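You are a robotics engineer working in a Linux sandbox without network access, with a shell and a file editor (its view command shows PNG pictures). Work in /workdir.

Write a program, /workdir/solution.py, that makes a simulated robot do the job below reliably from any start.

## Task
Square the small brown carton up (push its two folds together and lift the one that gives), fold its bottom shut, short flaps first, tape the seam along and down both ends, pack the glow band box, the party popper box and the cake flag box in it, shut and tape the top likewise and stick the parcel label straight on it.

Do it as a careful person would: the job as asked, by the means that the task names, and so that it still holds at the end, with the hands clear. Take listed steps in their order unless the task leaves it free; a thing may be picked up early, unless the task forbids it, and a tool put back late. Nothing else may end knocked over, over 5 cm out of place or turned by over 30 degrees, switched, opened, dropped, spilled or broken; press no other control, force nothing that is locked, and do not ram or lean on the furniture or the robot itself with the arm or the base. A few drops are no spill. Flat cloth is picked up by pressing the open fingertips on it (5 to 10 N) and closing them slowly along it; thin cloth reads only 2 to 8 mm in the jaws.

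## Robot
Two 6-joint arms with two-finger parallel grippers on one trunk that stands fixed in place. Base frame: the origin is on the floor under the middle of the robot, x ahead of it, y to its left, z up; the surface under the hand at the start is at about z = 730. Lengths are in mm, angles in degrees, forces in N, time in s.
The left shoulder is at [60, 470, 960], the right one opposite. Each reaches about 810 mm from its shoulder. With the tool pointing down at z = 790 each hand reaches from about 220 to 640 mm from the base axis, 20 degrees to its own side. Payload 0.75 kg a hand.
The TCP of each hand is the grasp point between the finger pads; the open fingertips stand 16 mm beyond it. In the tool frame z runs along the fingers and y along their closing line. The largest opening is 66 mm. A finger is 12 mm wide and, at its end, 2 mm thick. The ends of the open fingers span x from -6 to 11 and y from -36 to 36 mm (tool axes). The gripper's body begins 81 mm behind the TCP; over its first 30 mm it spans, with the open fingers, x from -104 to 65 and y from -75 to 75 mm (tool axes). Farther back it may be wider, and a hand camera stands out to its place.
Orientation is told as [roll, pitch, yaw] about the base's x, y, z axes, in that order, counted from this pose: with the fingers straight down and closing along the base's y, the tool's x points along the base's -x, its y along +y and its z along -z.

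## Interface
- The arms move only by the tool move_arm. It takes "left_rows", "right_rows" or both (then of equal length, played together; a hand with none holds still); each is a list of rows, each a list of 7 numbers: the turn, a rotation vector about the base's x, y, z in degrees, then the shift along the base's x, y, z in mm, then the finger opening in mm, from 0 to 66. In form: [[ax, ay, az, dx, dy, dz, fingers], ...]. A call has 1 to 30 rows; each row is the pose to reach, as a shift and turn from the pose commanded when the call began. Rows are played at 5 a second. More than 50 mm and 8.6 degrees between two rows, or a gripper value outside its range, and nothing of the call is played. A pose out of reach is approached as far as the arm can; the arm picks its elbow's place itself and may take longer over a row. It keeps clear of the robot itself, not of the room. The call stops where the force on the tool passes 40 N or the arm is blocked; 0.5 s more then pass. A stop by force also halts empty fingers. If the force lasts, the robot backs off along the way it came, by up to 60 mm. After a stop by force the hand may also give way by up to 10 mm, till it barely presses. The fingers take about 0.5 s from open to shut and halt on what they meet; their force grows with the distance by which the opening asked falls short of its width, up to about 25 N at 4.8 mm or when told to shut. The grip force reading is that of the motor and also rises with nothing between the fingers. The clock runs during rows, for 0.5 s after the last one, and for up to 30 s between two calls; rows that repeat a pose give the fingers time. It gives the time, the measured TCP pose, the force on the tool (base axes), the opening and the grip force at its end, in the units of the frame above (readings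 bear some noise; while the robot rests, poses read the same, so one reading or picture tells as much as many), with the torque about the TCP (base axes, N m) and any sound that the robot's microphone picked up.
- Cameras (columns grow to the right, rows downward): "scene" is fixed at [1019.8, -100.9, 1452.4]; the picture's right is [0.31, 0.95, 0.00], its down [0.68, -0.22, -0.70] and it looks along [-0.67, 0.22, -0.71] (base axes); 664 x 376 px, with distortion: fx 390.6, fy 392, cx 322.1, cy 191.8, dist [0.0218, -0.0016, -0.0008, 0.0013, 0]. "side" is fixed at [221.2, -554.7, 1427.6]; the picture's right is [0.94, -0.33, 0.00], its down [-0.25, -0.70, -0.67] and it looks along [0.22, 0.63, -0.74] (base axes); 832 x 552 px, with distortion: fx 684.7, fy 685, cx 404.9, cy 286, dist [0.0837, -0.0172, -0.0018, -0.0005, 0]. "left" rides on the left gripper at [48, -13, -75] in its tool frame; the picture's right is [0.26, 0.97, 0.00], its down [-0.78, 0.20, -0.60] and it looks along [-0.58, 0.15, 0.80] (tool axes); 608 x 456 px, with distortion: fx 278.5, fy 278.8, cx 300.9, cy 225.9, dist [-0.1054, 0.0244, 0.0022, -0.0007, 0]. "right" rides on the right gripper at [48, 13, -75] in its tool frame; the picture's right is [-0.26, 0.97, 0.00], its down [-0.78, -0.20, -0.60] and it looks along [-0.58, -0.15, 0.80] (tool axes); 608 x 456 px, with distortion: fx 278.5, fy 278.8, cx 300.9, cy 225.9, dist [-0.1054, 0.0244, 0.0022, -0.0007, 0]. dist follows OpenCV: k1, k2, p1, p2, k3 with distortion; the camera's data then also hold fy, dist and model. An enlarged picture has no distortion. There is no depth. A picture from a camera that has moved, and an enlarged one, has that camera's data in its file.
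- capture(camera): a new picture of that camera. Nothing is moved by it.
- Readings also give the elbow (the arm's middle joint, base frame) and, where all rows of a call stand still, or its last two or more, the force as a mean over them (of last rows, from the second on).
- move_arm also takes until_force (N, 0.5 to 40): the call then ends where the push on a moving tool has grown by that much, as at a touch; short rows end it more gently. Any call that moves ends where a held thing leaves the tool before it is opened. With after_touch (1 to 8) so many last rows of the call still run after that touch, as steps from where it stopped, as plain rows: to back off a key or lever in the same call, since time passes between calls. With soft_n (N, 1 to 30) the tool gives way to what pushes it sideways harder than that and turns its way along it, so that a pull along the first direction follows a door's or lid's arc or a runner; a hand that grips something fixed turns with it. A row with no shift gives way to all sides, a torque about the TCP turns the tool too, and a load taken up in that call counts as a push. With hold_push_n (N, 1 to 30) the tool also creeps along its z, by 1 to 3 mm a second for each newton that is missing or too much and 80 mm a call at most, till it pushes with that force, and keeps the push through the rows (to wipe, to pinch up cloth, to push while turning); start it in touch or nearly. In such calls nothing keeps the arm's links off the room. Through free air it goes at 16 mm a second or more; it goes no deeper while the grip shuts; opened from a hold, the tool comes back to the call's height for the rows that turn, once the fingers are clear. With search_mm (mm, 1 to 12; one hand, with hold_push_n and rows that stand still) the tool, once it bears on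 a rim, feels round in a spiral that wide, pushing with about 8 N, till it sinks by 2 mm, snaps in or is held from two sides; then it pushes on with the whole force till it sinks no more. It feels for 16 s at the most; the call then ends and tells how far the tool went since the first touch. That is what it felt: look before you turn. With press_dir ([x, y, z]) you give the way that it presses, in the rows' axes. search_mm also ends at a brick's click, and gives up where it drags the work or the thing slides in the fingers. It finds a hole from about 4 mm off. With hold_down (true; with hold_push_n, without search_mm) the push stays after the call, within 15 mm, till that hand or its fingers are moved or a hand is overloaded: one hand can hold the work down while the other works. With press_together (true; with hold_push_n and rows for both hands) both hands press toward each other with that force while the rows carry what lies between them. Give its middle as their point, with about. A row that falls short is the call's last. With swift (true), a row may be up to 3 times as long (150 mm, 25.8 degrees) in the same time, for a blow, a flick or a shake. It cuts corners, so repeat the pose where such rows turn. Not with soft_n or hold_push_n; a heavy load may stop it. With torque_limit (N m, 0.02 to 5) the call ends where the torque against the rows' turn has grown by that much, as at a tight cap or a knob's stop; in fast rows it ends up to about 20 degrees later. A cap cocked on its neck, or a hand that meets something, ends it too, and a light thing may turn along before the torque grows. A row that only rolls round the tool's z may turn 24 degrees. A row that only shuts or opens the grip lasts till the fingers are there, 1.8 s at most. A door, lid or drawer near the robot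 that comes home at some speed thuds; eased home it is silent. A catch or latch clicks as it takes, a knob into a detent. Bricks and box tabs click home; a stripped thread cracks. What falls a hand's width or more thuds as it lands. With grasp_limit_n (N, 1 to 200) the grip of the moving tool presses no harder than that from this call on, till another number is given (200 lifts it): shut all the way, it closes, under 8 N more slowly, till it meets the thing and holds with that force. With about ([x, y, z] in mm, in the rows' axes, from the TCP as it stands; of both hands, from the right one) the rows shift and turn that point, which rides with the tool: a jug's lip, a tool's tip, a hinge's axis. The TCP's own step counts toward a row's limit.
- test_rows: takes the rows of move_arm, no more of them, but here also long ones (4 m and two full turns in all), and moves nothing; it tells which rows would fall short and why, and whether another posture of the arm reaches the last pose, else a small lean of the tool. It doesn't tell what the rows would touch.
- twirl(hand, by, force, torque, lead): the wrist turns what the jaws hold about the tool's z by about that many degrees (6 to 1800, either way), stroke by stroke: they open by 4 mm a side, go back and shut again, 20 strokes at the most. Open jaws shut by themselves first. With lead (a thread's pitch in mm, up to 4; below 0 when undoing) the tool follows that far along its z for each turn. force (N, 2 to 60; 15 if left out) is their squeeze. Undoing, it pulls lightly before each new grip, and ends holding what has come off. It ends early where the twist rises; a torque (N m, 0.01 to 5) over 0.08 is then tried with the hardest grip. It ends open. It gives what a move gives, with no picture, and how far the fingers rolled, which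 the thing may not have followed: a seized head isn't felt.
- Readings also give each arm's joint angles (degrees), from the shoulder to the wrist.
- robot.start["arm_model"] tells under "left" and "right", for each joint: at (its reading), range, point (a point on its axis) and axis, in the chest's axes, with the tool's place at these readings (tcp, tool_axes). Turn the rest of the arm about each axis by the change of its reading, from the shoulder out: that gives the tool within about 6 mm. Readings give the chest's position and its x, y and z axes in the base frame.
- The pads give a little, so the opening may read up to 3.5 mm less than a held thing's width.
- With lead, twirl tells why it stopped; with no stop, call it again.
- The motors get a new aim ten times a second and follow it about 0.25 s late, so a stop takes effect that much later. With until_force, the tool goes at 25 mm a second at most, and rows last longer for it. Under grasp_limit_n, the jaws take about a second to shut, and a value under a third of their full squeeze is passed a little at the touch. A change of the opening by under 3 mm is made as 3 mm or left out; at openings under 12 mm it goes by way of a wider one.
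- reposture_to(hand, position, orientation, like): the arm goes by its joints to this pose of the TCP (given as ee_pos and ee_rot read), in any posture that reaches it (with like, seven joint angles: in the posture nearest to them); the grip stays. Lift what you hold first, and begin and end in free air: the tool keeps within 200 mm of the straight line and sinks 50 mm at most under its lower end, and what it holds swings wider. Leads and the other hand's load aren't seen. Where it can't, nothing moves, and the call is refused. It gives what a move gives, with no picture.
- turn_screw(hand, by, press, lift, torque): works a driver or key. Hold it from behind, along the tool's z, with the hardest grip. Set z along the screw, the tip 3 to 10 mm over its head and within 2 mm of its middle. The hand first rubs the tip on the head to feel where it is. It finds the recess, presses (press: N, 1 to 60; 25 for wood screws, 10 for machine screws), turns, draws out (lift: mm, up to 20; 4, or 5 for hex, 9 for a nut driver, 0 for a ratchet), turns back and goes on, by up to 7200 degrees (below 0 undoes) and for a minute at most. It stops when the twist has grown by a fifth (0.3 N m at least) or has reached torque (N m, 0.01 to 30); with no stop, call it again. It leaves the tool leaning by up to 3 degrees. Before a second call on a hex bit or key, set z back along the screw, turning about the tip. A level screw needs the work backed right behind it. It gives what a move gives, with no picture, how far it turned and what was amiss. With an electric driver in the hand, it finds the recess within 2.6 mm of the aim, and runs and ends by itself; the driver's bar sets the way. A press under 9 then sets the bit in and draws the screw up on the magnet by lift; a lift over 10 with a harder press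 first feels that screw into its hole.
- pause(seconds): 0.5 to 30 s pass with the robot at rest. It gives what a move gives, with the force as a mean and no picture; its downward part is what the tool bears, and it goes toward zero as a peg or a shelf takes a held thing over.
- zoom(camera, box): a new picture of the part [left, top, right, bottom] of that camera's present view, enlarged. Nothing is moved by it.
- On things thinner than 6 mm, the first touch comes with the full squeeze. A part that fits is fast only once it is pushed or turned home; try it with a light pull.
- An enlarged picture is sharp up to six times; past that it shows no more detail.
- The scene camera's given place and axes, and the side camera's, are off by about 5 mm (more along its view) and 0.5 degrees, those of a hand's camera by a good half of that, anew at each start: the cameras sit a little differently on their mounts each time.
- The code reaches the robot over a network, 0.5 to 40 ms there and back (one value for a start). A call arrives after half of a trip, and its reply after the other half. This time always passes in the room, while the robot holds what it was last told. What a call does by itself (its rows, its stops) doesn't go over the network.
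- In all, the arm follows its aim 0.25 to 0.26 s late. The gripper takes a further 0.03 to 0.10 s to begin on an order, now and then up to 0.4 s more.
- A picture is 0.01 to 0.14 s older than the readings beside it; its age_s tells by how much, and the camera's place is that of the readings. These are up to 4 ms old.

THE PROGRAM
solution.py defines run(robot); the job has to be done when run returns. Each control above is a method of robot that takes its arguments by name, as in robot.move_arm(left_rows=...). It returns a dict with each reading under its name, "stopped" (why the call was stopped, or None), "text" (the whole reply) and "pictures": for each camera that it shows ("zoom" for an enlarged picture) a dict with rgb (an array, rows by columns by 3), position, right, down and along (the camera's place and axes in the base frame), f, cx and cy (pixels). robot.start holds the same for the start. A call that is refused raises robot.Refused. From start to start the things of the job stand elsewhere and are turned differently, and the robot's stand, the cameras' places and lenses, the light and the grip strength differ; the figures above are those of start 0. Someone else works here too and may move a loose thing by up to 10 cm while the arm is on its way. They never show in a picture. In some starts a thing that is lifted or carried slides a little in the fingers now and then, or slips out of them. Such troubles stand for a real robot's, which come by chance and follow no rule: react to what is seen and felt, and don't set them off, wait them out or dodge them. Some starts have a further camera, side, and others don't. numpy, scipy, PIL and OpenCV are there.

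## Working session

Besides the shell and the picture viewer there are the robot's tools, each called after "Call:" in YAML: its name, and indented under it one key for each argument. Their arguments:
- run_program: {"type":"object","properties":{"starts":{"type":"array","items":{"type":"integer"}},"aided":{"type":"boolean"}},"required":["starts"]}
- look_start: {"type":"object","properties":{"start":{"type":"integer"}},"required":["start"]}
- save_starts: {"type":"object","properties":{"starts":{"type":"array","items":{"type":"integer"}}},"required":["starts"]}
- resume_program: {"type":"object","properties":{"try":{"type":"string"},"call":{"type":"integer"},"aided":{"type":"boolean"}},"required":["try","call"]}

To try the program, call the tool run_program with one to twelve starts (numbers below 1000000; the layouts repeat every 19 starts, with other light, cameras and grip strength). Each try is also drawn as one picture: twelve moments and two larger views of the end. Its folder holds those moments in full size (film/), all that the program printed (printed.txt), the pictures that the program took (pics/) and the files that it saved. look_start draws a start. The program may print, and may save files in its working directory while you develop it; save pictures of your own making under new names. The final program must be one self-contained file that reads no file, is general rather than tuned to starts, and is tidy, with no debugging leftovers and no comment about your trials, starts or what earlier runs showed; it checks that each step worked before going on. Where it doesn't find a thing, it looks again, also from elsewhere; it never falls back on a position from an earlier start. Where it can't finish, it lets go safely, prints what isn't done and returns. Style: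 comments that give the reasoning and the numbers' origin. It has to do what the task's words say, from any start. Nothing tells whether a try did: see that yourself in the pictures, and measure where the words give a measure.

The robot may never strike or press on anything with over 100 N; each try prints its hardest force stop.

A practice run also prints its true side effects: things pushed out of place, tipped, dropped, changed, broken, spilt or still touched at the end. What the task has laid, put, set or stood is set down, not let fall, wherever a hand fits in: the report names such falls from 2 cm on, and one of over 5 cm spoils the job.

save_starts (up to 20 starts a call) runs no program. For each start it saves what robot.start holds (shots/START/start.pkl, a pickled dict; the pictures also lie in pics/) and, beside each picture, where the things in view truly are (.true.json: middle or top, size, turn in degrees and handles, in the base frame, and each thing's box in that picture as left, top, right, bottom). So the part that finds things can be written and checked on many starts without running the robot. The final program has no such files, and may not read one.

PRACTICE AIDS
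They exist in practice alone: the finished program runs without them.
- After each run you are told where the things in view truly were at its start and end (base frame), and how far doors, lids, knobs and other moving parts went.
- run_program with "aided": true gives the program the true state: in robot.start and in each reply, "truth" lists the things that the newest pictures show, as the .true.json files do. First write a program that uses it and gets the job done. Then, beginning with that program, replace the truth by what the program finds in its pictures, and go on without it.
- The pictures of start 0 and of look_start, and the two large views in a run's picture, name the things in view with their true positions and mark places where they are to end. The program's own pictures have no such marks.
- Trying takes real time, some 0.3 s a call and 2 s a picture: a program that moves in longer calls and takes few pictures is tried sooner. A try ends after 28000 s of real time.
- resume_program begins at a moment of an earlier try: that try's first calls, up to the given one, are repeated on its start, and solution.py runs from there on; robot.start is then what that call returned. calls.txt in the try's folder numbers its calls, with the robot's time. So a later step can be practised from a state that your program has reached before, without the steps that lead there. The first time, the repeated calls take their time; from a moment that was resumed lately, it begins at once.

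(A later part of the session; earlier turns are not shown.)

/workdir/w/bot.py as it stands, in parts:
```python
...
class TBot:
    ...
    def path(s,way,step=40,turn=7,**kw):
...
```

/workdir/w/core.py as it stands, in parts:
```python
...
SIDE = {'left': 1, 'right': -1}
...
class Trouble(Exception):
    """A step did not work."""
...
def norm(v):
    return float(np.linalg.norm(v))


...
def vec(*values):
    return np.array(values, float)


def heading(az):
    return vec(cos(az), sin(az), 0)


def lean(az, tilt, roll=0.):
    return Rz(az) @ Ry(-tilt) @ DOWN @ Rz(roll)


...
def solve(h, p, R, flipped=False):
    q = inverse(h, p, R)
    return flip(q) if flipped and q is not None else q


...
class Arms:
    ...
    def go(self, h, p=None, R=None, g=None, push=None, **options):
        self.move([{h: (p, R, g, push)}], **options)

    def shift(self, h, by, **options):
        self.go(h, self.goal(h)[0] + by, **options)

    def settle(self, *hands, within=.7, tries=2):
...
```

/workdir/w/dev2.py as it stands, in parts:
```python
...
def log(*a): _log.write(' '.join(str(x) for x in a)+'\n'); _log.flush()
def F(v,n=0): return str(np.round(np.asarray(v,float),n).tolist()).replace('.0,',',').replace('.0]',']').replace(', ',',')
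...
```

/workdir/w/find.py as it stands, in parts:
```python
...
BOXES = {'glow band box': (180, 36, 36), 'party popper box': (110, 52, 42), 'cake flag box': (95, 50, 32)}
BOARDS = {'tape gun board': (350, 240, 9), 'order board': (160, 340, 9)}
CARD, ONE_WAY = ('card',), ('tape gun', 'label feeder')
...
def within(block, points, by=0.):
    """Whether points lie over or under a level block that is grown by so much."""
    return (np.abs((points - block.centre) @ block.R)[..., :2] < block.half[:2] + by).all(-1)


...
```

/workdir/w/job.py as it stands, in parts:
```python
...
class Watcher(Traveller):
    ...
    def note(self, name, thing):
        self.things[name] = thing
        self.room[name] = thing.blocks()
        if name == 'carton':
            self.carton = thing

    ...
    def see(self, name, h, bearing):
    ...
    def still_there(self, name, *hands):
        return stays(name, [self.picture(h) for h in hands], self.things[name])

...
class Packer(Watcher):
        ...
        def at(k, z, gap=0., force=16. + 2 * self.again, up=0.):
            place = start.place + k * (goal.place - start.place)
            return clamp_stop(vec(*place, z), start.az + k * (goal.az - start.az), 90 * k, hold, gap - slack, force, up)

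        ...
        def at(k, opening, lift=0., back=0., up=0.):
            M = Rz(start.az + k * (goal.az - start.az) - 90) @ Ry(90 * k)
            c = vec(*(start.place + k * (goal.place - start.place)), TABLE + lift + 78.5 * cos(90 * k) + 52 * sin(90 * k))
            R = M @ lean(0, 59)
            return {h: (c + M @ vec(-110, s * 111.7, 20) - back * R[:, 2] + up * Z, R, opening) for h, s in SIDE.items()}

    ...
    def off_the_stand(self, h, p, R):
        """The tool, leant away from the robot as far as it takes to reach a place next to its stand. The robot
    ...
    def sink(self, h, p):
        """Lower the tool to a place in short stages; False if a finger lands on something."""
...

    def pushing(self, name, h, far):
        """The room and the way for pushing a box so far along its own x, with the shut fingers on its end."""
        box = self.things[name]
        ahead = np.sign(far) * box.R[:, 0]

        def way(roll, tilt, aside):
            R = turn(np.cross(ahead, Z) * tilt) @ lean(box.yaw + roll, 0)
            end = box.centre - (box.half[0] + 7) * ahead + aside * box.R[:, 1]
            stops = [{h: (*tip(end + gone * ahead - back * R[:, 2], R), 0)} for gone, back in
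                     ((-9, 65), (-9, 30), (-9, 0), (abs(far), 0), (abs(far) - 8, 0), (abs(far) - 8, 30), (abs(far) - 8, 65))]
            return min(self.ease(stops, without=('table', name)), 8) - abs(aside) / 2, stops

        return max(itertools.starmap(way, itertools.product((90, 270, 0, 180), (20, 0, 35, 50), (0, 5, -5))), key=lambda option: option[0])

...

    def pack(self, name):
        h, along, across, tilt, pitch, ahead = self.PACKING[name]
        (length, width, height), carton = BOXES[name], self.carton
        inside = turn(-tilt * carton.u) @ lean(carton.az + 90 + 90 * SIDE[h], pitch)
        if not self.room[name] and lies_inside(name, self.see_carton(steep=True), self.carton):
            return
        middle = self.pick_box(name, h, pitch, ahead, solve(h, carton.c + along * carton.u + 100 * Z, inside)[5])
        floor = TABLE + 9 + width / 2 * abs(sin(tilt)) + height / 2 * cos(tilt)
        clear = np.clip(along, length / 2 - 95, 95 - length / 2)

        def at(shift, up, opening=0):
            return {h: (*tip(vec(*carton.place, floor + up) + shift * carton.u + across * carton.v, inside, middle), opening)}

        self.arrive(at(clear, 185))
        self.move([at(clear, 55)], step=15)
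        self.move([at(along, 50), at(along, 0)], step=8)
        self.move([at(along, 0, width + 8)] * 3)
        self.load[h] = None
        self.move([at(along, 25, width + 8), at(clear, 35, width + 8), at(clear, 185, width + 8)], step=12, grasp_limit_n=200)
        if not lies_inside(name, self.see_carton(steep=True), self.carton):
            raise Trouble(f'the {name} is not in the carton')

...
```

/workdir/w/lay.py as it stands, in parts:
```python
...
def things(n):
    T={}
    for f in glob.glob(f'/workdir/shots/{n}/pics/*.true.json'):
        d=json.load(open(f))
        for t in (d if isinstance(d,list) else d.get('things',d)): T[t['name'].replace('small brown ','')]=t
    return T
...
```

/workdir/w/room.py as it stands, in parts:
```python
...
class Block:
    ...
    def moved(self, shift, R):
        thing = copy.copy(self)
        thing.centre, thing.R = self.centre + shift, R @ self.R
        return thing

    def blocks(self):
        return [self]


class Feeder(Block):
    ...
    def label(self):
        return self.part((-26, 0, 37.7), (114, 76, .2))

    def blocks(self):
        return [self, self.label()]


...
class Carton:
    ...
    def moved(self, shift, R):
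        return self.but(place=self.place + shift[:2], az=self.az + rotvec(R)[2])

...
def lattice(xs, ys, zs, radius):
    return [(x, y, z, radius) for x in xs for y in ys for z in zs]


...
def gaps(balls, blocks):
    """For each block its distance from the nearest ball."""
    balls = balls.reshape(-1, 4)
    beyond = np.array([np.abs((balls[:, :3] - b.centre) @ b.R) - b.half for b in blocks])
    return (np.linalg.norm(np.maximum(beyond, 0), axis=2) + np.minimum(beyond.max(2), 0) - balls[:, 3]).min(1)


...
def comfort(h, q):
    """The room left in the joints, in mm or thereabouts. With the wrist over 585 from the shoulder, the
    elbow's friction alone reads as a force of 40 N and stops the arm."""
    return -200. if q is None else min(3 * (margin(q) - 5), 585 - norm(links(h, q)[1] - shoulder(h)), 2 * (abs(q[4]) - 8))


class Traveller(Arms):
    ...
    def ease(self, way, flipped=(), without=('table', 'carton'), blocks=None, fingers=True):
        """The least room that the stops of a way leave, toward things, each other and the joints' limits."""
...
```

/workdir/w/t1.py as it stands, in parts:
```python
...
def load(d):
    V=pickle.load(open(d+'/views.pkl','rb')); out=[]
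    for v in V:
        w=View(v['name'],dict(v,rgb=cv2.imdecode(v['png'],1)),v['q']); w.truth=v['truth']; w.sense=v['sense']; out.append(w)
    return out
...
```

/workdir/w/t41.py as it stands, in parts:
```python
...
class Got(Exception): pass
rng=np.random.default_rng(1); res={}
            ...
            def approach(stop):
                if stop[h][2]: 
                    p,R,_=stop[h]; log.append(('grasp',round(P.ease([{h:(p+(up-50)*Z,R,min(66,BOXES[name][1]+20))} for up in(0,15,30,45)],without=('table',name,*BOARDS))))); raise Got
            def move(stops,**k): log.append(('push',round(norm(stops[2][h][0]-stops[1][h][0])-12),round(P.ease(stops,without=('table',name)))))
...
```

```bash
cd /workdir; cat w/find.py
```

```text
# ---------------------------------------------------------------- finding things

# Hue (degrees) and least saturation of each paint, in a picture balanced so that the table is grey.
PAINTS = {'card': (18, 44, .25), 'green': (85, 170, .22), 'blue': (195, 250, .22), 'pink': (315, 378, .16), 'red': (340, 376, .3)}


def sample(image, pixels):
    """An image's values at pixels, and zero outside of it."""
    flat = np.float32(pixels).reshape(-1, 2)
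    rows = np.pad(flat, ((0, -len(flat) % 512), (0, 0))).reshape(-1, 512, 2)
    values = cv2.remap(image, rows, None, cv2.INTER_LINEAR) if len(flat) else image[:0]
    return values.reshape(-1, *image.shape[2:])[:len(flat)].reshape(pixels.shape[:-1] + image.shape[2:])


@functools.lru_cache(10)
def balanced(view):
    """The picture in parts of the table's colour, which takes out exposure and colour cast."""
    rgb = cv2.GaussianBlur(np.float32(view.rgb), (0, 0), .7)
    points = np.array(lattice(range(220, 590, 8), range(-540, 720, 8), [TABLE], 0), float)[:, :3]
    pixels = view.project(points[np.linalg.norm(points - view.p, axis=1) < 3 * (view.p[2] - TABLE)])
    seen = sample(rgb, pixels)[sample(view.free, pixels) > 0]
    grey = seen[(seen.min(1) > 70) & (np.abs(seen[:, :2] / (seen[:, 2:] + 1) - (.89, .93)) < (.19, .12)).all(1)]
    return rgb / np.float32(np.median(grey, 0) if len(grey) > 20 else (175, 180, 200))


@functools.lru_cache(60)
def painted(view, paint):
    """Where the picture has that paint."""
    hue, saturation, value = cv2.split(cv2.cvtColor(balanced(view), cv2.COLOR_RGB2HSV))
    if paint in PAINTS:
        low, high, least = PAINTS[paint]
        mask = ((hue - low) % 360 < high - low) & (saturation > least) & (value > .12)
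        if paint == 'card':  # Where its red is overexposed, brown turns pale yellow.
            mask |= (view.rgb[..., 0] > 245) & (abs(hue - 45) < 22) & (abs(saturation - .25) < .15)
    else:
        grey = saturation < .25
        mask = {'black': grey & (value < .55), 'pale': grey & (value > .9), 'white': grey & (value > 1.1),
                'odd': (value > 1.15) | (saturation > .3) & (value > .4)}[paint]
    return np.uint8(255) * (mask & (view.free > 0))


@functools.lru_cache(24)
def edges(view, paints, blur):
    """Thin ridges along the edges near these paints, as cosine and sine of twice their normal's direction."""
    if blur:
        wide = cv2.GaussianBlur(edges(view, paints, 0), (0, 0), blur) * np.hypot(1, blur / .8)
        return np.float32(wide / np.maximum(1, np.linalg.norm(wide, axis=2, keepdims=True)))
    image = np.log(balanced(view) + .15)
    gx, gy = cv2.Sobel(image, -1, 1, 0, scale=1 / 8), cv2.Sobel(image, -1, 0, 1, scale=1 / 8)
    power = (gx * gx + gy * gy).sum(2)
    near = cv2.dilate(np.max([painted(view, paint) for paint in paints], 0), np.ones((5, 5))) > 0
    weight = near * cv2.erode(view.free, np.ones((5, 5))) / (cv2.dilate(power, np.ones((3, 3))) + .035 ** 2)
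    return np.float32(np.dstack([(gx * gx - gy * gy).sum(2), 2 * (gx * gy).sum(2)]) * weight[..., None])


def block_marks(block):
    """Marks along a block's edges: place, tangent and the normals of the two faces that meet there."""
    marks = []
    for i, j, k in ((0, 1, 2), (1, 2, 0), (2, 0, 1)):
        count = int(block.half[i] / 4)
        along = np.linspace(-1, 1, 2 * count + 1)[1::2, None] * block.half[i] * block.R[:, i]
        for a, b in itertools.product((block.R[:, j], -block.R[:, j]), (block.R[:, k], -block.R[:, k])):
            marks.append(np.c_[block.centre + a * block.half[j] + b * block.half[k] + along, np.tile(np.r_[block.R[:, i], a, b], (count, 1))])
    return np.vstack(marks).reshape(-1, 4, 3)


def ring_marks(gun, centre, radius, z):
    return np.array([[gun.at(centre + radius * heading(a) + z * Z), *(gun.R @ d for d in (heading(a + 90), heading(a), np.sign(z) * Z))]
                     for a in np.arange(0, 360, 360 / radius)])


def outline(thing):
    """A thing's marks, and the blocks that can hide them."""
    if isinstance(thing, Gun):
        handle = thing.part((-87.5, -16, 0), (131, 19, 28))
        rings = [ring_marks(thing, Gun.ROLL, radius, z) for radius, z in ((54, 24), (54, -24), (37.5, 25))]
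        roll = [Block(thing.at(Gun.ROLL), thing.R @ Rz(a), (103, 28, 47)) for a in range(0, 180, 30)]
        if isinstance(thing, HeldGun):
            tab = Block(thing.at((140.5, -33.5, 0)), thing.R @ Rz(-43.5), (26, .2, 48))
            roller = [ring_marks(thing, Gun.ROLLER, 12, z) for z in (24, -24)]
            return np.vstack([block_marks(tab)] * 2 + roller + rings), [handle, tab] + roll
        return np.vstack([block_marks(handle)] * 2 + rings), [handle] + roll
    blocks = [thing.part((5.2, 0, -.5), (107.5, 120, 74)), thing.label()] if isinstance(thing, Feeder) else thing.blocks()
    return np.vstack([block_marks(block) for block in blocks]), blocks


def in_sight(view, marks, blocks):
    """Those of the marks that face the camera with nothing in between."""
    rays = view.p - marks[:, 0]
    facing = np.einsum('nkj,nj->nk', marks[:, 2:], rays).max(1) > 0
    marks, rays = marks[facing], rays[facing]
    R, centre, half = (np.array([getattr(b, name) for b in blocks]) for name in ('R', 'centre', 'half'))
    start, step = (marks[:, 0] - centre[:, None]) @ R, rays @ R + 1e-9
    reach = np.abs(np.maximum(half - .1, .05)[:, None] / step)
    enter, leave = (-start / step - reach).max(2), (-start / step + reach).min(2)
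    return marks[~((enter < leave) & (leave > 0) & (enter < 1)).any(0)]


def agreement(view, paints, blur, points, tangents):
    """For points (..., n, 3) with tangents (n, 3): how well the picture has an edge there, from -1 to 1."""
    middle = points.reshape(-1, *tangents.shape).mean(0)
    along = view.project(middle + tangents) - view.project(middle)
    twice = 2 * atan2(along[:, 1], along[:, 0])
    found = sample(edges(view, paints, blur), view.project(points))
    return -found[..., 0] * cos(twice) - found[..., 1] * sin(twice)


def support(views, paints, marks, blocks, blur=1.):
    """The agreement of all marks that the pictures can show."""
    found = []
    for view in views:
        shown = in_sight(view, marks, blocks)
        shown = shown[sample(view.free, view.project(shown[:, 0])) > 0]
        found.append(agreement(view, paints, blur, shown[:, 0], shown[:, 1]) if len(shown) else [])
    return np.concatenate(found)


def slide(views, paints, thing, reach, swing, axes=np.eye(3)):
    """Shift a thing in the plane of the first two axes and turn it about the third till its edges fit best:
    first all over the given range on blurred edges, then ever nearer on sharper ones."""
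    grain = np.median([norm(view.p - thing.centre) / view.focal[0] for view in views])
    for blur in (4., 2., 1., 1.):
        marks, blocks = outline(thing)
        radius = np.sqrt(((marks[:, 0] - thing.centre) ** 2).sum(1).mean())
        step = min(blur * grain, reach / 3)
        shifts = np.arange(-(reach // step), reach // step + 1) * step
        shifts = np.array([a * axes[:, 0] + b * axes[:, 1] for a in shifts for b in shifts])
        twist = min(np.degrees(step / radius), swing / 2)
        angles = np.arange(-(swing // twist), swing // twist + 1) * twist
        score = np.zeros((len(angles), len(shifts)))
        for view in views:
            shown = in_sight(view, marks, blocks)[::2 if blur > 2 else 1]
            for (row, angle), first in itertools.product(zip(score, angles), range(0, len(shown), 64)):
                R, some = turn(axes[:, 2] * angle), shown[first:first + 64]
                points = thing.centre + (some[:, 0] - thing.centre) @ R.T + shifts[:, None]
                row += agreement(view, paints, blur, points, some[:, 1] @ R.T).sum(1)
        i, j = np.unravel_index(score.argmax(), score.shape)
        thing, reach, swing = thing.moved(shifts[j], turn(axes[:, 2] * angles[i])), 1.2 * step, 1.2 * twist
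    return thing


BOXES = {'glow band box': (180, 36, 36), 'party popper box': (110, 52, 42), 'cake flag box': (95, 50, 32)}
BOARDS = {'tape gun board': (350, 240, 9), 'order board': (160, 340, 9)}
CARD, ONE_WAY = ('card',), ('tape gun', 'label feeder')
# In the order of the search: what is found can't be taken for a later thing.
COLOURS = {'tape gun': ('red', 'card'), 'glow band box': ('green',), 'party popper box': ('blue',), 'cake flag box': ('pink', 'pale'),
           'label feeder': ('black', 'white'), 'carton': CARD, **dict.fromkeys(BOARDS, CARD)}
# The table as a grid of cells of 4 mm.
CELLS = np.stack(np.meshgrid(np.arange(140., 720, 4), np.arange(-620., 760, 4), [0.], indexing='ij'), -1)[:, :, 0]
ON_TABLE = CELLS[..., 0] > 170


def make(name, place=(0, 0), yaw=0., floor=TABLE + 9):
    """A thing as it lies on a board, or on another floor."""
    if name == 'carton':
        return Carton(place, 90 + wrap(yaw, 180), lying=True, shear=2.)
    if name in ONE_WAY:
        kind, height = (Gun, 29) if name == 'tape gun' else (Feeder, 37.5)
        return kind(vec(*place, floor + height), Rz(yaw))
    size = {**BOXES, **BOARDS}[name]
    return Block(vec(*place, (TABLE if name in BOARDS else floor) + size[2] / 2), Rz(yaw), size)


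def patches(name, thing):
    """A thing's painted patches, each as a block whose middle is at the level where it is best seen."""
    if name == 'tape gun':
        return [('red', thing.part((38, 8.5, 25), (64, 64, 0))), ('red', thing.part((-87.5, -16, 10), (131, 21, 0)))]
    if name == 'label feeder':
        return [('black', thing.part((0, 0, -30), (118, 120, 0))), ('white', thing.label())]
    if name == 'carton':
        return [('card', Block(thing.c, Rz(thing.az - 90), (253, 372, 0)))]
    if name in BOXES:
        return [(COLOURS[name][0], thing), ('white', thing.part((0, 0, thing.half[2]), (66, 2 * thing.half[1] - 12, 0)))]
    return [('card', thing)]


def within(block, points, by=0.):
    """Whether points lie over or under a level block that is grown by so much."""
    return (np.abs((points - block.centre) @ block.R)[..., :2] < block.half[:2] + by).all(-1)


def plan_view(views, paint, level):
    """For each cell the share of the pictures that show that paint there, at that level."""
    points, votes, count = CELLS + level * Z, 0, .3
    for view in views:
        pixels = view.project(points)
        seen = (sample(view.free, pixels) > 0) * np.clip(3 * (view.p[2] - level) / np.linalg.norm(points - view.p, axis=2) - 1, 0, 1)
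        votes, count = votes + seen * sample(painted(view, paint), pixels) / 255, count + seen
    return np.float32(votes / count)


def candidates(views, name, area):
    """Places and turns within an area of cells at which the plan view is like a thing: each of its patches
    painted, and a rim round that not. The best comes first, and the others differ from it in their turn."""
    parts, found = patches(name, make(name)), []
    maps = [plan_view(views, paint, block.centre[2]) * area for paint, block in parts]
    size = int(max(norm(block.half) + norm(block.centre[:2]) for _, block in parts) / 4) + 5
    grid, period = CELLS[:2 * size + 1, :2 * size + 1] - CELLS[size, size], 360 if name in ONE_WAY else 180
    for yaw in range(0, period, 6):
        points, score = grid @ Rz(yaw), 1
        for (_, block), share in zip(parts, maps):
            inside = within(block, points)
            rim = within(block, points, 16) & ~inside
            kernel = inside / inside.sum() - .6 * rim / rim.sum()
            score = score * np.maximum(cv2.filter2D(share, -1, kernel, borderType=cv2.BORDER_CONSTANT), 0)
        found.append((score.max(), yaw, tuple(CELLS[np.unravel_index(score.argmax(), score.shape)][:2])))
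    least = max(.4 * max(found)[0], .02)
    while found and max(found)[0] > least:
        _, yaw, place = max(found)
        yield place, yaw
        found = [other for other in found if abs(wrap(other[1] - yaw, period)) > 25]


def rating(name, views, thing):
    """How well the pictures bear a thing out: 0.4 to 0.75 where it truly is, under 0.3 elsewhere."""
    found = support(views, COLOURS[name], *outline(thing))
    return found.sum() / max(len(found), 25)


def best_of(name, views, options, least=.36):
    """The first option that fits well, else the best one, or None if none fits."""
    best = None
    for thing in options:
        value = rating(name, views, thing)
        if value > least:
            best, least = thing, value
        if value > .47:
            break
    return best


def showing(views, place, count=6):
    """The nearest pictures that show a place, and not from too low."""
    good = [view for view in views if sample(view.free, view.project(place)[None])[0] and unit(view.p - place)[2] > .45]
    return sorted(good, key=lambda view: norm(view.p - place))[:count]


def search(views, name, area, boards=None, least=.36):
    """A thing, wherever it lies within an area of cells, or None. It lies on a board unless the boards say otherwise."""
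    guesses = [make(name, place, yaw) for place, yaw in itertools.islice(candidates(views, name, area), 5)]
    if boards:
        guesses = [make(name, g.centre[:2], g.yaw, TABLE + 9 * any(within(b, g.centre) for b in boards)) for g in guesses]
    near = showing(views, guesses[0].centre) if guesses else []
    return best_of(name, near, (slide(near, COLOURS[name], guess, 30, 14) for guess in guesses), least) if near else None


def find_things(views):
    """All things of the job that the pictures show."""
    things, area = {}, ON_TABLE
    for name in COLOURS:
        thing = search(views, name, area, least=.2 if name in BOARDS else .36)  # What lies on a board hides much of its rim.
        if thing:
            things[name] = thing
            if COLOURS[name][0] in ('red', 'card'):
                area = area & ~np.any([within(block, CELLS, 6) for _, block in patches(name, thing)], 0)
    return things


def strangers(views, things):
    """Whatever else lies on the table, as blocks; their height is taken as 60 mm."""
    odd = plan_view(views, 'odd', TABLE + 15) > .6
    for name, thing in things.items():
        odd &= ~within(patches(name, thing)[0][1] if name == 'carton' else thing, CELLS, 30)
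    count, labels = cv2.connectedComponents(cv2.morphologyEx(np.uint8(odd), cv2.MORPH_OPEN, np.ones((7, 7))))
    boxes = [cv2.minAreaRect(np.float32(CELLS[labels == k][:, :2])) for k in range(1, count)]
    return [Block((*middle, TABLE + 30), Rz(yaw), (*size, 60)) for middle, size, yaw in boxes if size[0] * size[1] > 2500]


def lengthwise(name, views, thing):
    """The thing where it fits best along its own length; its long edges alone would fit anywhere."""
    return max((thing.moved(shift * thing.R[:, 0], np.eye(3)) for shift in range(-108, 109, 4)),
               key=lambda option: (support(views, COLOURS[name], *outline(option), 2.) - .2).sum())


def fit_thing(name, views, guess, boards):
    """A thing at or near its last place, or as far off as someone may have moved it."""
    def refined(thing):
        return thing and slide(views, COLOURS[name], lengthwise(name, views, thing), 6, 3)

    near = refined(slide(views, COLOURS[name], guess, 14, 6))
    if rating(name, views, near) > .6 and norm(near.centre - guess.centre) < 15:
        return near
    far = refined(search(views, name, np.linalg.norm((CELLS - guess.centre)[..., :2], axis=2) < 170 + guess.half[0], boards))
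    return best_of(name, views, [max(filter(None, (far, near)), key=lambda thing: rating(name, views, thing))], .5)


def stays(name, views, thing):
    """Whether a last look from close by still finds the thing in its place."""
    seen = slide(views, COLOURS[name], thing, 9, 3)
    seen = seen if name == 'carton' else lengthwise(name, views, seen)
    return norm(seen.centre - thing.centre) < 7 and rating(name, views, seen) > (.15 if name == 'carton' else .35)


def lies_inside(name, views, carton):
    """Whether a box is seen in the open carton. Its paint fills 3 % of the mouth or more in the better picture,
    and the print on the other boxes under 1 %."""
    mouth = np.array([carton.c + a * carton.u + b * carton.v + 50 * Z for a in range(-104, 105, 4) for b in range(-70, 71, 4)])
    return max(sample(painted(view, COLOURS[name][0]), view.project(mouth)).mean() for view in views) > .016 * 255


def fit_label(views, guess, reach):
    """The label within reach of a guess, or None. One edge alone would give a support of 0.35."""
    label = slide(views, ('white',), guess, reach, reach / 2)
    found = support(views, ('white',), *outline(label))
    return label if found.sum() > .45 * max(len(found), 25) else None


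def tape_along(views, carton):
    """Whether there is tape at 15 places along the seam, from the left end wall over the top to the right one.
    Tape has at least 23 % more red to its blue than the card beside it, and bare card at most 8 %."""
    ends = [[(carton.c + s * 113.7 * carton.u + z * Z, s * carton.u) for z in (5, 20, 35)] for s in (1, -1)]
    top = [(carton.c + along * carton.u + 52 * Z, Z) for along in range(100, -101, -25)]
    found = []
    for place, normal in ends[0] + top + ends[1][::-1]:
        contrasts = [0]
        for view in views:
            pixels = view.project(place + vec(-14, -8, 8, 14, -50, -40, 40, 50)[:, None] * carton.v)
            colour, free = np.log(sample(balanced(view), pixels) + .02), sample(view.free, pixels) > 0
            red = colour[:, 0] - colour[:, 2]
            if unit(view.p - place) @ normal > .25 and min(free[:4].sum(), free[4:].sum()) > 1:
                contrasts.append(np.median(red[:4][free[:4]]) - np.median(red[4:][free[4:]]))
        found.append(max(contrasts) > .14)
    return np.array(found)


def climb(merit, start, steps):
    """Follow a merit uphill, in ever smaller steps on ever sharper edges. Returns the merit and the place reached."""
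    for blur, size in ((3., 1), (1.5, .5), (1., .25)):
        best = merit(start, blur)
        for step in [*size * np.array(steps), *-size * np.array(steps)] * 3:
            while (value := merit(start + step, blur)) > best:
                best, start = value, start + step
    return best, tuple(start)


def height_error(views):
    """How much higher than they are the pictures show the gun and the boxes."""
    def error(name, thing):
        marks, blocks = outline(thing)
        shown = [(view, in_sight(view, marks, blocks)) for view in showing(views, thing.centre, 10)]

        def merit(how, blur):
            R = Rz(how[3])
            return sum(agreement(view, COLOURS[name], blur, thing.centre + how[:3] + (own[:, 0] - thing.centre) @ R.T,
                                 own[:, 1] @ R.T).sum() for view, own in shown if len(own))

        return max(climb(merit, vec(0, 0, z, 0), np.diag([2, 2, 2, 1])) for z in (-7, 0, 7))[1][2]

    found = {name: search(views, name, ON_TABLE, least=.25) for name in ('tape gun', *BOXES)}
    return np.median([error(name, thing) for name, thing in found.items() if thing] or [0])


def fit_held_gun(views, pose):
    """The gun in the tool's axes, or None."""
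    def placed(how):
        gun = HeldGun.hanging(*how)
        return HeldGun(pose[0] + pose[1] @ gun.centre, pose[1] @ gun.R)

    def merit(how, blur):
        odd = norm((how - vec(how[0], 0, 63, 8)) / (10, 10, 10, 5))
        return support(views, COLOURS['tape gun'], *outline(placed(how)), blur).sum() - 3 * odd ** 2

    grid = [vec(angle, pry, along, 8) for angle in range(9, 64, 3) for pry in (-6, -3, 0, 3, 6) for along in (58, 66, 74)]
    steps = (1.5, 0, 0, 0), (0, 1.5, 0, 0), (0, 0, 4, 0), (0, 0, 0, 3), (1, 0, 0, 3.5)
    how = max(climb(merit, start, steps) for start in sorted(grid, key=lambda how: -merit(how, 4.))[:3])[1]
    return best_of('tape gun', views, [placed(how)]) and HeldGun.hanging(*how)


def refine_carton(views, guess, reach, swing):
    """The carton's place, shear and flap angles, beginning with a guess."""
    def merit(option, part=slice(None)):
        blocks = option.blocks()
        found = support(views, CARD, np.vstack([block_marks(block) for block in blocks[part]]), blocks, 1.5)
        return (found - .25).sum() - np.abs(option.upper - guess.upper) @ (.25, .04, .25, .04)

    def sheared(shear):
        """While it lies, most of what is seen is the upper wall, so that one is kept in its place."""
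        return carton.but(shear=shear, place=carton.place + carton.lying * 75 * (cos(shear) - cos(carton.shear)) * carton.u[:2])

    carton = slide(views, CARD, guess, reach, swing)
    for changes, wide in ((np.arange(-24, 25, 4), True), (np.arange(-4, 5, 2), False)):
        if guess.shear > 15 and not guess.lower:
            carton = max((sheared(carton.shear + change / 2) for change in changes), key=merit)
        for k in (1, 3, 0, 2) * (not guess.lying and not guess.taped):
            if k % 2 or max(carton.upper[1::2]) < 45:
                angles = np.arange(-30, 96 if k % 2 else 126, 5) if wide else carton.upper[k] + changes
                carton = max((carton.but(upper=np.where(np.arange(4) == k, angle, carton.upper)) for angle in angles),
                             key=lambda option: merit(option, slice(3 * k + 1, 3 * k + 2)))
        carton = slide(views, CARD, carton, changes[-1] / 2, changes[-1] / 6)
    return carton


def fit_carton(views, guess):
    """The carton as the pictures show it, or None. If it isn't as expected, it is sought farther off,
    and an open tube also at other shears."""
    near = refine_carton(views, guess, 45, 12)
    if rating('carton', views, near) > .42:
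        return near
    shears = (2, 20, 40, 60, 80) if guess.lying and not guess.lower else (guess.shear,)
    return best_of('carton', views, itertools.chain([near], (refine_carton(views, guess.but(shear=a), 120, 24) for a in shears)), .33)
```

```bash
cd /workdir; grep -H "  moved" runs/*/log.txt | grep -v "tape gun" | grep box | sed 's/runs\///' | cut -c1-170 | tail -30; sed -n '/== 11/,$p' runs/097_start36/log.txt | cut -c1-200 | head -40; cat w/t41.py; cat w/t32.py
```

```text
080_start22/log.txt:#334   moved glow band box [325.0, -264.0, 757.0] [384.0, -270.0, 757.0] 6.0
080_start24/log.txt:#85   moved party popper box [448.0, 328.0, 771.0] [447.0, 308.0, 790.0] 87.0
080_start24/log.txt:#88   moved party popper box [448.0, 319.0, 790.0] [455.0, 364.0, 760.0] 86.0
080_start26/log.txt:#471   moved glow band box [410.0, -8.0, 755.0] [389.0, 29.0, 755.0] 132.0
080_start26/log.txt:#471   moved party popper box [350.0, 59.0, 758.0] [300.0, 22.0, 758.0] -44.0
080_start26/log.txt:#471   moved cake flag box [337.0, -50.0, 753.0] [380.0, -54.0, 753.0] -44.0
080_start26/log.txt:#481   moved glow band box [389.0, 30.0, 755.0] [324.0, 36.0, 756.0] -139.0
080_start26/log.txt:#481   moved party popper box [300.0, 23.0, 758.0] [329.0, -53.0, 758.0] 44.0
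080_start26/log.txt:#481   moved cake flag box [380.0, -53.0, 753.0] [408.0, 24.0, 754.0] 44.0
080_start26/log.txt:#491   moved glow band box [324.0, 36.0, 755.0] [309.0, 8.0, 755.0] -99.0
080_start26/log.txt:#491   moved party popper box [329.0, -54.0, 758.0] [371.0, -57.0, 758.0] 84.0
080_start26/log.txt:#491   moved cake flag box [407.0, 25.0, 753.0] [380.0, 53.0, 753.0] 85.0
089_start32/log.txt:#477   moved party popper box [416.0, 338.0, 760.0] [392.0, 319.0, 760.0] -82.0
091_start26/log.txt:#384   moved cake flag box [275.0, 335.0, 755.0] [334.0, 350.0, 755.0] -91.0
091_start26/log.txt:#385   moved cake flag box [334.0, 350.0, 755.0] [361.0, 358.0, 755.0] -91.0
091_start28/log.txt:#383   moved party popper box [470.0, 355.0, 760.0] [440.0, 361.0, 760.0] 80.0
092_start28/log.txt:#383   moved party popper box [470.0, 355.0, 760.0] [440.0, 361.0, 760.0] 80.0
093_start28/log.txt:#383   moved party popper box [470.0, 355.0, 760.0] [440.0, 361.0, 760.0] 80.0
096_start28/log.txt:#383   moved party popper box [470.0, 355.0, 760.0] [440.0, 361.0, 760.0] 80.0
096_start28/log.txt:#393   moved party popper box [440.0, 361.0, 760.0] [428.0, 291.0, 760.0] 80.0
097_start36/log.txt:#373   moved party popper box [369.0, 359.0, 760.0] [409.0, 364.0, 760.0] -84.0
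097_start36/log.txt:#382   moved party popper box [409.0, 364.0, 760.0] [426.0, 306.0, 760.0] -75.0
097_start36/log.txt:#382   moved cake flag box [284.0, 349.0, 755.0] [298.0, 287.0, 755.0] -75.0
097_start37/log.txt:#391   moved cake flag box [357.0, 350.0, 755.0] [412.0, 360.0, 755.0] -82.0
== 11 packing the party popper box at call 368, 1008s 336 MB
#371 party popper box v101 [368.6,358.3,760] yaw 96.4 r0.80 | true [369,359,760] yaw -84.0 
#373   moved party popper box [369.0, 359.0, 760.0] [409.0, 364.0, 760.0] -84.0
#376 stays party popper box False true off 41 r0.20
#380 party popper box v103 [408.1,364.3,760] yaw 95.9 r0.74 | true [409,364,760] yaw -84.0 
#382   moved party popper box [409.0, 364.0, 760.0] [426.0, 306.0, 760.0] -75.0
#382   moved cake flag box [284.0, 349.0, 755.0] [298.0, 287.0, 755.0] -75.0
#382   moved parcel label [483.0, 371.0, 814.0] [492.0, 336.0, 814.0] -74.0
#382   moved order board [409.0, 363.0, 734.0] [419.0, 318.0, 734.0] -75.0
#382   moved label feeder [509.0, 374.0, 776.0] [517.0, 343.0, 776.0] -74.0
#385 party popper box v104 [426.4,305.7,760] yaw 105.7 r0.56 | true [426,306,760] yaw -75.0 
#387 STOPPED stopped in row 1 (left hand): the force on the tool passed its limit at 48 N (the readings
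TROUBLE #387 Trouble with packing the party popper box: stopped in row 1 (left hand): the force on the tool passed its limit at 48 N (the readings are from after the stop); the commanded pose is now t
#390 jump left
#391 jump right
#394 carton v106 [360.1,-5.6] az 81.8 sh 90 [0,-8,2,-8] r0.48 | true [360.2,-6.2] az 81.0 sh 92 [-0,-8,-0,-8] 
#397 party popper box v107 [426.2,305.7,760] yaw 105.4 r0.58 | true [426,306,760] yaw -75.0 
#401   moved parcel label [482.0, 338.0, 811.0] [470.0, 325.0, 830.0] -80.0
#402 STOPPED stopped in row 1 (left hand): the force on the tool passed its limit at 46 N (the readings
TROUBLE #402 Trouble with packing the party popper box: stopped in row 1 (left hand): the force on the tool passed its limit at 46 N (the readings are from after the stop); the commanded pose is now t
#406 jump left
#407 jump right
#410 carton v110 [360.1,-5.3] az 82.0 sh 90 [0,-8,2,-8] r0.47 | true [360.2,-6.2] az 81.0 sh 92 [-0,-8,-0,-8] 
#413 party popper box v111 [427.2,304.3,760] yaw 105.1 r0.54 | true [427,305,760] yaw -75.0 
#417   moved parcel label [488.0, 334.0, 798.0] [472.0, 325.0, 833.0] -65.0
#423 party popper box v113 [428,305.3,760] yaw 105.4 r0.54 | true [428,306,760] yaw -75.0 
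#427 STOPPED stopped in row 3 (left hand): the force on the tool passed its limit at 45 N (the readings
TROUBLE #427 Trouble with packing the party popper box: stopped in row 3 (left hand): the force on the tool passed its limit at 45 N (the readings are from after the stop); the commanded pose is now t
#430 jump left
#431 jump right
#434 carton v116 [360.3,-5.7] az 81.8 sh 90 [0,-8,2,-10] r0.47 | true [360.2,-6.2] az 81.0 sh 92 [-0,-8,-0,-8] 
#437 party popper box v117 [428.3,304.9,760] yaw 105.5 r0.55 | true [428,305,760] yaw -75.0 
#443 STOPPED stopped in row 3 (left hand): the force on the tool passed its limit at 45 N (the readings
TROUBLE #443 Trouble with packing the party popper box: stopped in row 3 (left hand): the force on the tool passed its limit at 45 N (the readings are from after the stop); the commanded pose is now t
#444   moved parcel label [488.0, 343.0, 798.0] [475.0, 337.0, 827.0] -68.0
FAILED #445 Trouble('gave up') []
"""offline: decisions of pick_box for displaced boxes"""
exec(open('w/t32.py').read().split("if __name__")[0])
class Got(Exception): pass
rng=np.random.default_rng(1); res={}
for n in range(19):
    P=packer(n); T=lay.things(n); P.note('carton',Carton((360,0),85.,lower=90.,upper=(0,-8,0,-8)))
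    g=true_thing('glow band box',T); P.note('tape gun board',Block(vec(*g.at((60.5,-90,0))[:2],734.5),g.R,(350,240,9)))
    for name in BOXES: P.note(name,true_thing(name,T))
    for name in BOXES:
        home=P.things[name]; h,along,across,tilt,pitch,ahead=P.PACKING[name]; c=P.carton
        roll=solve(h,c.c+along*c.u+100*Z,turn(-tilt*c.u)@lean(c.az+90+90*SIDE[h],pitch))[5]
        for by in [0*Z]+[rng.choice([30,30,60,90])*heading(rng.uniform(0,360)) for _ in range(10)]:
            box=home.moved(by,np.eye(3)); rim=moved(np.array(lattice(np.linspace(-1,1,15)*box.half[0],np.linspace(-1,1,5)*box.half[1],[10],0),float),box.centre,box.R)
            if gaps(rim,P.blocks('table',name,*BOARDS)).min()<3 or not any(within(P.things[b],box.centre,-10) for b in BOARDS): continue
            P.note(name,box); log=[]
            P.see=lambda nm,*a:P.things[nm]
            def approach(stop):
                if stop[h][2]: 
                    p,R,_=stop[h]; log.append(('grasp',round(P.ease([{h:(p+(up-50)*Z,R,min(66,BOXES[name][1]+20))} for up in(0,15,30,45)],without=('table',name,*BOARDS))))); raise Got
            def move(stops,**k): log.append(('push',round(norm(stops[2][h][0]-stops[1][h][0])-12),round(P.ease(stops,without=('table',name)))))
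            P.approach,P.move=approach,move
            try: P.pick_box(name,h,pitch,ahead,roll)
            except Got: pass
            except Trouble as e: log.append(('fail',-99))
            bad=min(l[-1] for l in log); k=(name[:5],'home' if not by.any() else 'push' if len(log)>1 else 'plain',bad>=0); res[k]=res.get(k,0)+1
            if bad<0 or len(log)>2 or not by.any() and len(log)>1: print(n,name[:5],F(by@home.R),log)
        P.note(name,home); P.room[name]=[]
print(sorted(res.items()))
exec(open('w/vz.py').read()); sys.path.insert(0,'/workdir/w'); import lay
class Rb:
    def __init__(s,n): s.start=pickle.load(open(f'/workdir/shots/{n}/start.pkl','rb'))
def packer(n):
    P=Packer(Rb(n)); T=lay.things(n); P.note('carton',Carton((350,0),84.,lower=90.,upper=(90,)*4,taped=True))
    g=true_thing('party popper box',T); f=true_thing('label feeder',T) or Feeder(vec(*g.at((0,141,0))[:2],776.5),g.R@Rz(90))
    P.note('label feeder',f); P.note('order board',Block(vec(*g.at((0,40,0))[:2],734.5),g.R,(160,340,9)))
    g=true_thing('glow band box',T); P.note('tape gun',true_thing('tape gun',T) or Gun(vec(*g.at((59.5,-120,0))[:2],768),g.R))
    P.room['other things']=[Block((335 if n in(5,6,9,16,7,10) else 410,640,760),np.eye(3),(220,220,60)),Block((670,0,760),np.eye(3),(100,400,60))]
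    return P
if __name__=='__main__':
  for n in (9,16):
    P=packer(n); label=P.things['label feeder'].label(); edge=label.at((-57,0,0)); print(n,F(edge),label.yaw)
    for skew,roll,fl in itertools.product((30,45,52,60,70,-30,-45,-60,-70),(90,-90),(['left'],[])):
        way=[label_stop(edge,label.yaw,(skew,roll),*s) for s in((-20,60),(-20,6),*P.PEEL)]; room=min(P.ease(way,fl,('label feeder',)),15)
        if room>0 and min(solve('left',*s['left'][:2])[4] for s in way)>14:
            o=sorted([(round(P.laying(c,(skew,roll),fl)[0]),x,y,az) for x in(350,380,410) for y in(-20,10,40) for az in(45,60,75,90,110,130) for c in[P.carton.but(place=(x,y),az=az)]],reverse=True)
            print('  ',skew,roll,fl,round(room),o[:7])
```

```bash
cd /workdir; cat w/vz.py; grep -n "pick_box\|sink" runs/097_start36/trace.txt | head -20 | cut -c1-200
```

```text
"""offline vision tools"""
import pickle,glob,time,sys,os
for f in('core','room','eye','find','job'):
    if os.path.exists(f'/workdir/w/{f}.py'): exec(compile(open(f'/workdir/w/{f}.py').read(),f+'.py','exec'))
_s=open('/workdir/w/dev2.py').read(); exec(_s[_s.index('def F('):_s.index('class Spy')]); exec(_s[_s.index('def live('):_s.index('REAL=')])
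np.set_printoptions(precision=2,suppress=True,linewidth=170)
class Run:
    def __init__(s,d):
        s.d=d if os.path.exists(d) else glob.glob(f'/workdir/runs/{d}')[0]; D=pickle.load(open(s.d+'/state.pkl','rb')); s.D=D; s.name=os.path.basename(s.d)
        s.fits=live(D['fits']); s.shots={x['index']:x for x in live(D['shots'])}
        s.pics=[p for p in sorted(glob.glob(s.d+'/pics/*.png'),key=lambda p:int(os.path.basename(p).split('_')[0])) ][-len(s.shots):]
    def view(s,i):
        v=object.__new__(View); v.__dict__.update(s.shots[i]); v.free=cv2.imdecode(v.free,0); v.rgb=cv2.imread(s.pics[i-1])[...,::-1].copy()
        assert v.name in s.pics[i-1]
        if v.state["step"]==0 and i<=26 and 1 in s.D["states"]:
            E=s.D['states'][1][2]['offset']; o=OTHER[v.name]; q=v.readings[o]+E[o]
            v.hide(arm_balls(o,q,66)); v.hide(np.c_[np.linspace(shoulder(o),links(o,q)[0],9),np.full(9,45)])
        return v
    def views(s,f): return [s.view(i) for i in f['views']]
def runs(pat): return [Run(d) for d in sorted(glob.glob(f'/workdir/runs/{pat}')) if os.path.exists(d+'/state.pkl') and 'fits' in pickle.load(open(d+'/state.pkl','rb'))]
def show(ims,cols,w=None,out='m1'):
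    if w: ims=[cv2.resize(i,(w,int(i.shape[0]*w/i.shape[1])),interpolation=cv2.INTER_AREA if w<i.shape[1] else cv2.INTER_CUBIC) for i in ims]
    ims=[i if i.ndim==3 else np.dstack([i]*3) for i in ims]; H=max(i.shape[0] for i in ims); W=max(i.shape[1] for i in ims)
    ims=[np.pad(np.clip(i,0,255).astype(np.uint8),((0,H-i.shape[0]),(0,W-i.shape[1]),(0,0))) for i in ims]; ims+=[ims[0]*0]*(-len(ims)%cols)
    cv2.imwrite(f'/workdir/w/{out}.png',np.vstack([np.hstack(ims[k:k+cols]) for k in range(0,len(ims),cols)])[...,::-1])
def draw(v,thing,col=(0,255,0),im=None,k=2):
    im=cv2.resize(v.rgb,None,fx=k,fy=k,interpolation=cv2.INTER_CUBIC) if im is None else im
    if thing is not None:
        for p in v.project(in_sight(v,*outline(thing))[:,0]): cv2.circle(im,np.int32(np.round((p+.5)*k-.5)),1,col,-1)
    return im
def crop(im,v,c,r,k=2):
    x,y=np.int32(v.project(c)*k); x=np.clip(x,0,im.shape[1]); y=np.clip(y,0,im.shape[0]); return np.pad(im,((r,r),(r,r),(0,0)))[y:y+2*r,x:x+2*r]
Carton.taped=False
234:#348 pick_box:2004 r p=[357,-219,807] e=[1.6,0.8,3.2] F=[1,0,4] w=55.8 
237:#352 sink:1940 r p=[356,-220,786] e=[0.5,-0.2,0.4] F=[0,1,4] w=55.8 
238:#353 sink:1940 r p=[356,-220,781] e=[0.9,-0.3,0.8] F=[1,1,4] w=55.8 
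239:#354 sink:1940 r p=[356,-220,775] e=[0.8,-0.7,1.5] F=[2,1,4] w=55.8 
240:#355 pick_box:2009 r p=[355,-220,774] e=[-0,-0.7,-0.1] F=[1,0,6] w=35.2 
241:#356 pick_box:2010 r p=[355,-220,774] e=[0.1,-0.7,0] F=[1,-0,3] w=35.2 
242:#357 pick_box:2018 r p=[354,-221,940] e=[-1.5,-1.6,-3.7] F=[1,2,-6] w=35.2 
253:#373 pick_box:2004 l p=[373,330,810] e=[1.5,-0.3,0.3] F=[2,0,4] w=65.6 
256:#377 pick_box:2007 l p=[373,331,851] e=[1.7,0.2,0.5] F=[-2,1,-6] w=65.6 
260:#382 pick_box:1999 l p=[404,368,841] e=[1.7,-0.4,0.3] F=[-1,1,-6] w=0.0 
264:#387 pick_box:2004 l p=[436,278,830] e=[0,0,0] F=[-3,1,7] w=65.0 
271:#399 pick_box:2004 l p=[432,273,817] e=[-1.5,-5.9,6.7] F=[-5,-3,13] w=64.6 
272:#401 sink:1940 l p=[430,269,805] e=[-3.8,-10.2,13.2] F=[-13,-1,28] w=63.2 
273:#402 sink:1940 l p=[430,267,806] e=[0,0,0] F=[-7,2,8] w=64.8 
281:#415 pick_box:2004 l p=[433,273,812] e=[-1.7,-4.5,2.4] F=[-3,-1,13] w=65.0 
284:#419 sink:1940 l p=[435,273,806] e=[0.1,-4.5,13.9] F=[-17,-3,29] w=62.8 
285:#420 pick_box:2007 l p=[439,282,846] e=[4,4.6,-3.8] F=[-1,-0,-6] w=66.0 
289:#425 pick_box:2004 l p=[438,275,818] e=[3,-3.5,7.7] F=[-2,0,14] w=65.2 
290:#427 sink:1940 l p=[438,273,814] e=[0,0,0] F=[-5,1,8] w=65.0 
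297:#439 pick_box:2004 l p=[436,273,814] e=[0.1,-4.8,3.9] F=[2,-2,7] w=65.6 
```

```bash
cd /workdir; cp w/job.py w/bak/job_097.py; cat w/ed.py; python3 - <<'EOF'
import sys; sys.path.insert(0,'/workdir/w')
s=open('/workdir/w/job.py').read()
a=s.index("    def pushing(self, name, h, far):"); b=s.index("    def pack(self, name):")
new='''    def drawing_out(self, name, h, by):
        """The room and the way for sliding a box by one end, in jaws that lean so far as to pass under the label."""
        box, opening = self.things[name], BOXES[name][1] + 10

        def way(end, tilt, roll):
            p, R = box.at((end * (box.half[0] - 5), 0, box.half[2] - 11)), lean(box.yaw + 90 + 90 * end, tilt, roll)
            stops = [{h: (p + gone - back * R[:, 2], R, opening)} for gone, back in
                     ((0, 70), (0, 25), (0, 0), (by, 0), (by, 25), (by, 70))]
            return min(self.ease(stops, without=(name, *BOARDS)), 8), stops

        return max(itertools.starmap(way, itertools.product((1, -1), (50, 35, 65, 20), (0, 180))), key=lambda option: option[0])

    def draw_out(self, name, h, stops):
        self.approach(stops[0])
        self.move(stops[1:2], step=12)
        self.settle(h)
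        self.move(stops[2:3], step=8)
        self.move([{h: (None, None, 0)}] * 2, grasp_limit_n=12)
        self.move([{h: (stop[h][0] + 2 * Z,)} for stop in stops[2:4]] + [{h: stops[3][h][:1]}], step=8)
        self.move(stops[3:4] * 3 + stops[4:], step=12)

    def pick_box(self, name, h, pitch, ahead, roll):
        """Take a box across its width. Returns the place of its middle in the tool's axes."""
        length, width, height = BOXES[name]
        opening, others = min(66, width + 20), self.blocks('table', name, *BOARDS)
        boards = [self.things[board] for board in BOARDS if board in self.things]
        hull = np.array(lattice(np.linspace(-1, 1, 13) * (length / 2 - 6), (6 - width / 2, width / 2 - 6), (-6, 3, 12), 6), float)

        def facing(box):
            options = [(solve(h, box.centre + 20 * Z, lean(az, pitch)), az) for az in (box.yaw, box.yaw + 180)]
            return min(options, key=lambda o: 999 if comfort(h, o[0]) < 0 else abs(o[0][5] - roll))[1]

        def grasp(box):
            p = box.centre + (height / 2 - 1) * Z - ahead * heading(facing(box))
            return p, self.off_the_stand(h, p, lean(facing(box), pitch))

        def room(by):
            there = box.moved(by, np.eye(3))
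            if any(within(board, box.centre) and not within(board, there.centre, -12) for board in boards) and by.any():
                return -99
            p, R = grasp(there)
            swept = [moved(hull, box.centre + shift, box.R) for shift in (by / 2, *(by + up * Z for up in range(0, 61, 20)))]
            return min(self.ease([{h: (p + up * Z, R, opening)} for up in (0, 15, 30, 45)], blocks=others),
                       gaps(np.array(swept), others).min() + 3, 7) - norm(by) / 20

        def put_back():
            self.approach({h: (p + 60 * Z, R, 0)})
            self.move([{h: (p,)}] + [{h: (None, None, 66)}] * 3 + [{h: (p + 60 * Z,)}], step=8)
            self.load[h] = None
            self.note(name, box)

        self.put_back[h] = put_back
        for _ in range(4):
            box = self.see(name, h, facing(self.things[name]) + 180)
            if room(0 * Z) < 1:
                by = max((box.R @ vec(x, y, 0) for x in range(-60, 61, 20) for y in range(-72, 73, 12)), key=room)
                free, stops = self.drawing_out(name, h, by)
                if by.any() and free > room(0 * Z):
                    self.draw_out(name, h, stops)
                    self.note(name, box.moved(by, np.eye(3)))
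                    continue
            p, R = grasp(box)
            self.approach({h: (p + 50 * Z, R, 66)})
            self.go(h, p + 30 * Z, g=opening)
            self.settle(h)
            if not self.still_there(name, h) or not self.sink(h, p):
                self.go(h, p + 70 * Z)
                continue
            self.go(h, g=0, grasp_limit_n=12)
            self.go(h)
            if abs(self.width(h) - width) < 6:
                level = lean(facing(box), pitch)
                middle = (box.centre - p) @ level
                spine = np.array(lattice(np.linspace(-1, 1, 7) * (length / 2 - 20), [0], [0], 27), float)
                self.load[h], self.room[name] = moved(spine, middle, level.T @ box.R), []
                with contextlib.suppress(Dropped):
                    self.move([{h: (p + up * Z,)} for up in (12, 170)], step=20)
                    if self.width(h) > width - 8:
                        return middle
                self.load[h] = None
                self.note(name, box)
            self.move([{h: (None, None, 66)}] * 3)
            self.shift(h, 60 * Z)
        raise Trouble(f'the {name} can not be picked up')

'''
s=s[:a]+new+s[b:]
old='''        middle = self.pick_box(name, h, pitch, ahead,'''
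s=s.replace(old,'''        for other in (*ONE_WAY, *BOXES) * bool(self.again):
            if other != name and self.room[other] and norm(self.things[other].centre - self.things[name].centre) < 200:
                with contextlib.suppress(Trouble):
                    self.see(other, h, 90 * SIDE[h])
'''+old)
open('/workdir/w/job.py','w').write(s)
t=open('/workdir/w/t41.py').read()
a=t.index("            def approach(stop):"); b=t.index("            try: P.pick_box")
t=t[:a]+'''            def approach(stop):
                p,R,_=stop[h]; log.append(('grasp',round(P.ease([{h:(p+(up-50)*Z,R,min(66,BOXES[name][1]+20))} for up in(0,15,30,45)],without=('table',name,*BOARDS))))); raise Got
            def draw_out(nm,hh,stops): log.append(('draw',F((stops[3][h][0]-stops[2][h][0])@box.R),round(np.degrees(np.arccos(-stops[0][h][1][2,2]))),round(P.ease(stops,without=(name,*BOARDS)))))
            P.approach,P.draw_out=approach,draw_out
'''+t[b:]
t=t.replace("rng.choice([30,30,60,90])*heading(rng.uniform(0,360)) for _ in range(10)]","rng.choice([30,30,40,50,60,90])*heading(rng.uniform(0,360)) for _ in range(14)]").replace("if bad<0 or len(log)>2","if bad<-1 or len(log)>2").replace("F(by@home.R),log","F(by@home.R),'gap',round(gaps(rim,P.blocks('table',name,*BOARDS)).min()),log")
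open('/workdir/w/t41.py','w').write(t)
EOF
time python3 w/t41.py
```

```text
def sub(f,a,b):
    f='/workdir/w/'+f; s=open(f).read(); assert s.count(a)==1,(a,s.count(a)); open(f,'w').write(s.replace(a,b))
def span(f,a,b,new):
    f='/workdir/w/'+f; s=open(f).read(); assert s.count(a)==1,(a,s.count(a)); i=s.index(a); j=s.index(b,i+1) if b else len(s); open(f,'w').write(s[:i]+new+s[j:])
0 party [-1,-30,0] gap 4 [('draw', '[0,24,0]', 20, -5), ('grasp', 13)]
3 party [4,50,0] gap 6 [('draw', '[40,-36,0]', 35, -11), ('grasp', 11)]
3 party [7,49,0] gap 6 [('draw', '[40,-36,0]', 20, -10), ('grasp', 14)]
4 party [1,-30,0] gap 4 [('draw', '[-0,24,0]', 20, -4), ('grasp', 13)]
5 party [-14,48,0] gap 8 [('draw', '[-40,-24,0]', 20, -5), ('grasp', 8)]
6 party [-2,-30,0] gap 4 [('draw', '[-0,24,0]', 20, -4), ('grasp', 13)]
7 party [33,50,0] gap 6 [('draw', '[20,-24,0]', 20, -6), ('grasp', 7)]
8 party [-13,48,0] gap 8 [('draw', '[-0,-48,0]', 50, -4), ('grasp', 7)]
8 party [35,49,0] gap 7 [('draw', '[20,-24,0]', 20, -7), ('grasp', 8)]
10 party [24,44,0] gap 11 [('draw', '[20,-24,0]', 20, -9), ('grasp', 9)]
10 cake  [-25,-17,0] gap 11 [('grasp', -4)]
10 cake  [31,-25,0] gap 7 [('grasp', -8)]
11 party [23,19,0] gap 37 [('draw', '[20,-0,0]', 35, -2), ('grasp', 8)]
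11 party [23,19,0] gap 38 [('draw', '[20,-0,0]', 35, -2), ('grasp', 9)]
11 party [32,24,0] gap 32 [('grasp', -2)]
13 party [-1,-30,0] gap 5 [('draw', '[0,24,0]', 20, -6), ('grasp', 12)]
13 party [-8,49,0] gap 6 [('draw', '[0,-60,0]', 50, -7), ('grasp', 11)]
15 glow  [24,-18,0] gap 21 [('draw', '[-0,12,0]', 20, -2), ('grasp', 7)]
15 party [0,40,0] gap 16 [('draw', '[0,-48,0]', 50, -6), ('grasp', 13)]
16 party [7,49,0] gap 6 [('draw', '[-0,-60,0]', 35, -7), ('grasp', 10)]
[(('cake ', 'home', True), 19), (('cake ', 'plain', False), 2), (('cake ', 'plain', True), 189), (('cake ', 'push', True), 1), (('glow ', 'home', True), 19), (('glow ', 'plain', False), 1), (('glow ', 'plain', True), 128), (('glow ', 'push', False), 2), (('glow ', 'push', True), 5), (('party', 'home', True), 19), (('party', 'plain', False), 1), (('party', 'plain', True), 61), (('party', 'push', False), 17), (('party', 'push', True), 96)]
real	0m36.549s
user	0m35.463s
sys	0m0.217s
```

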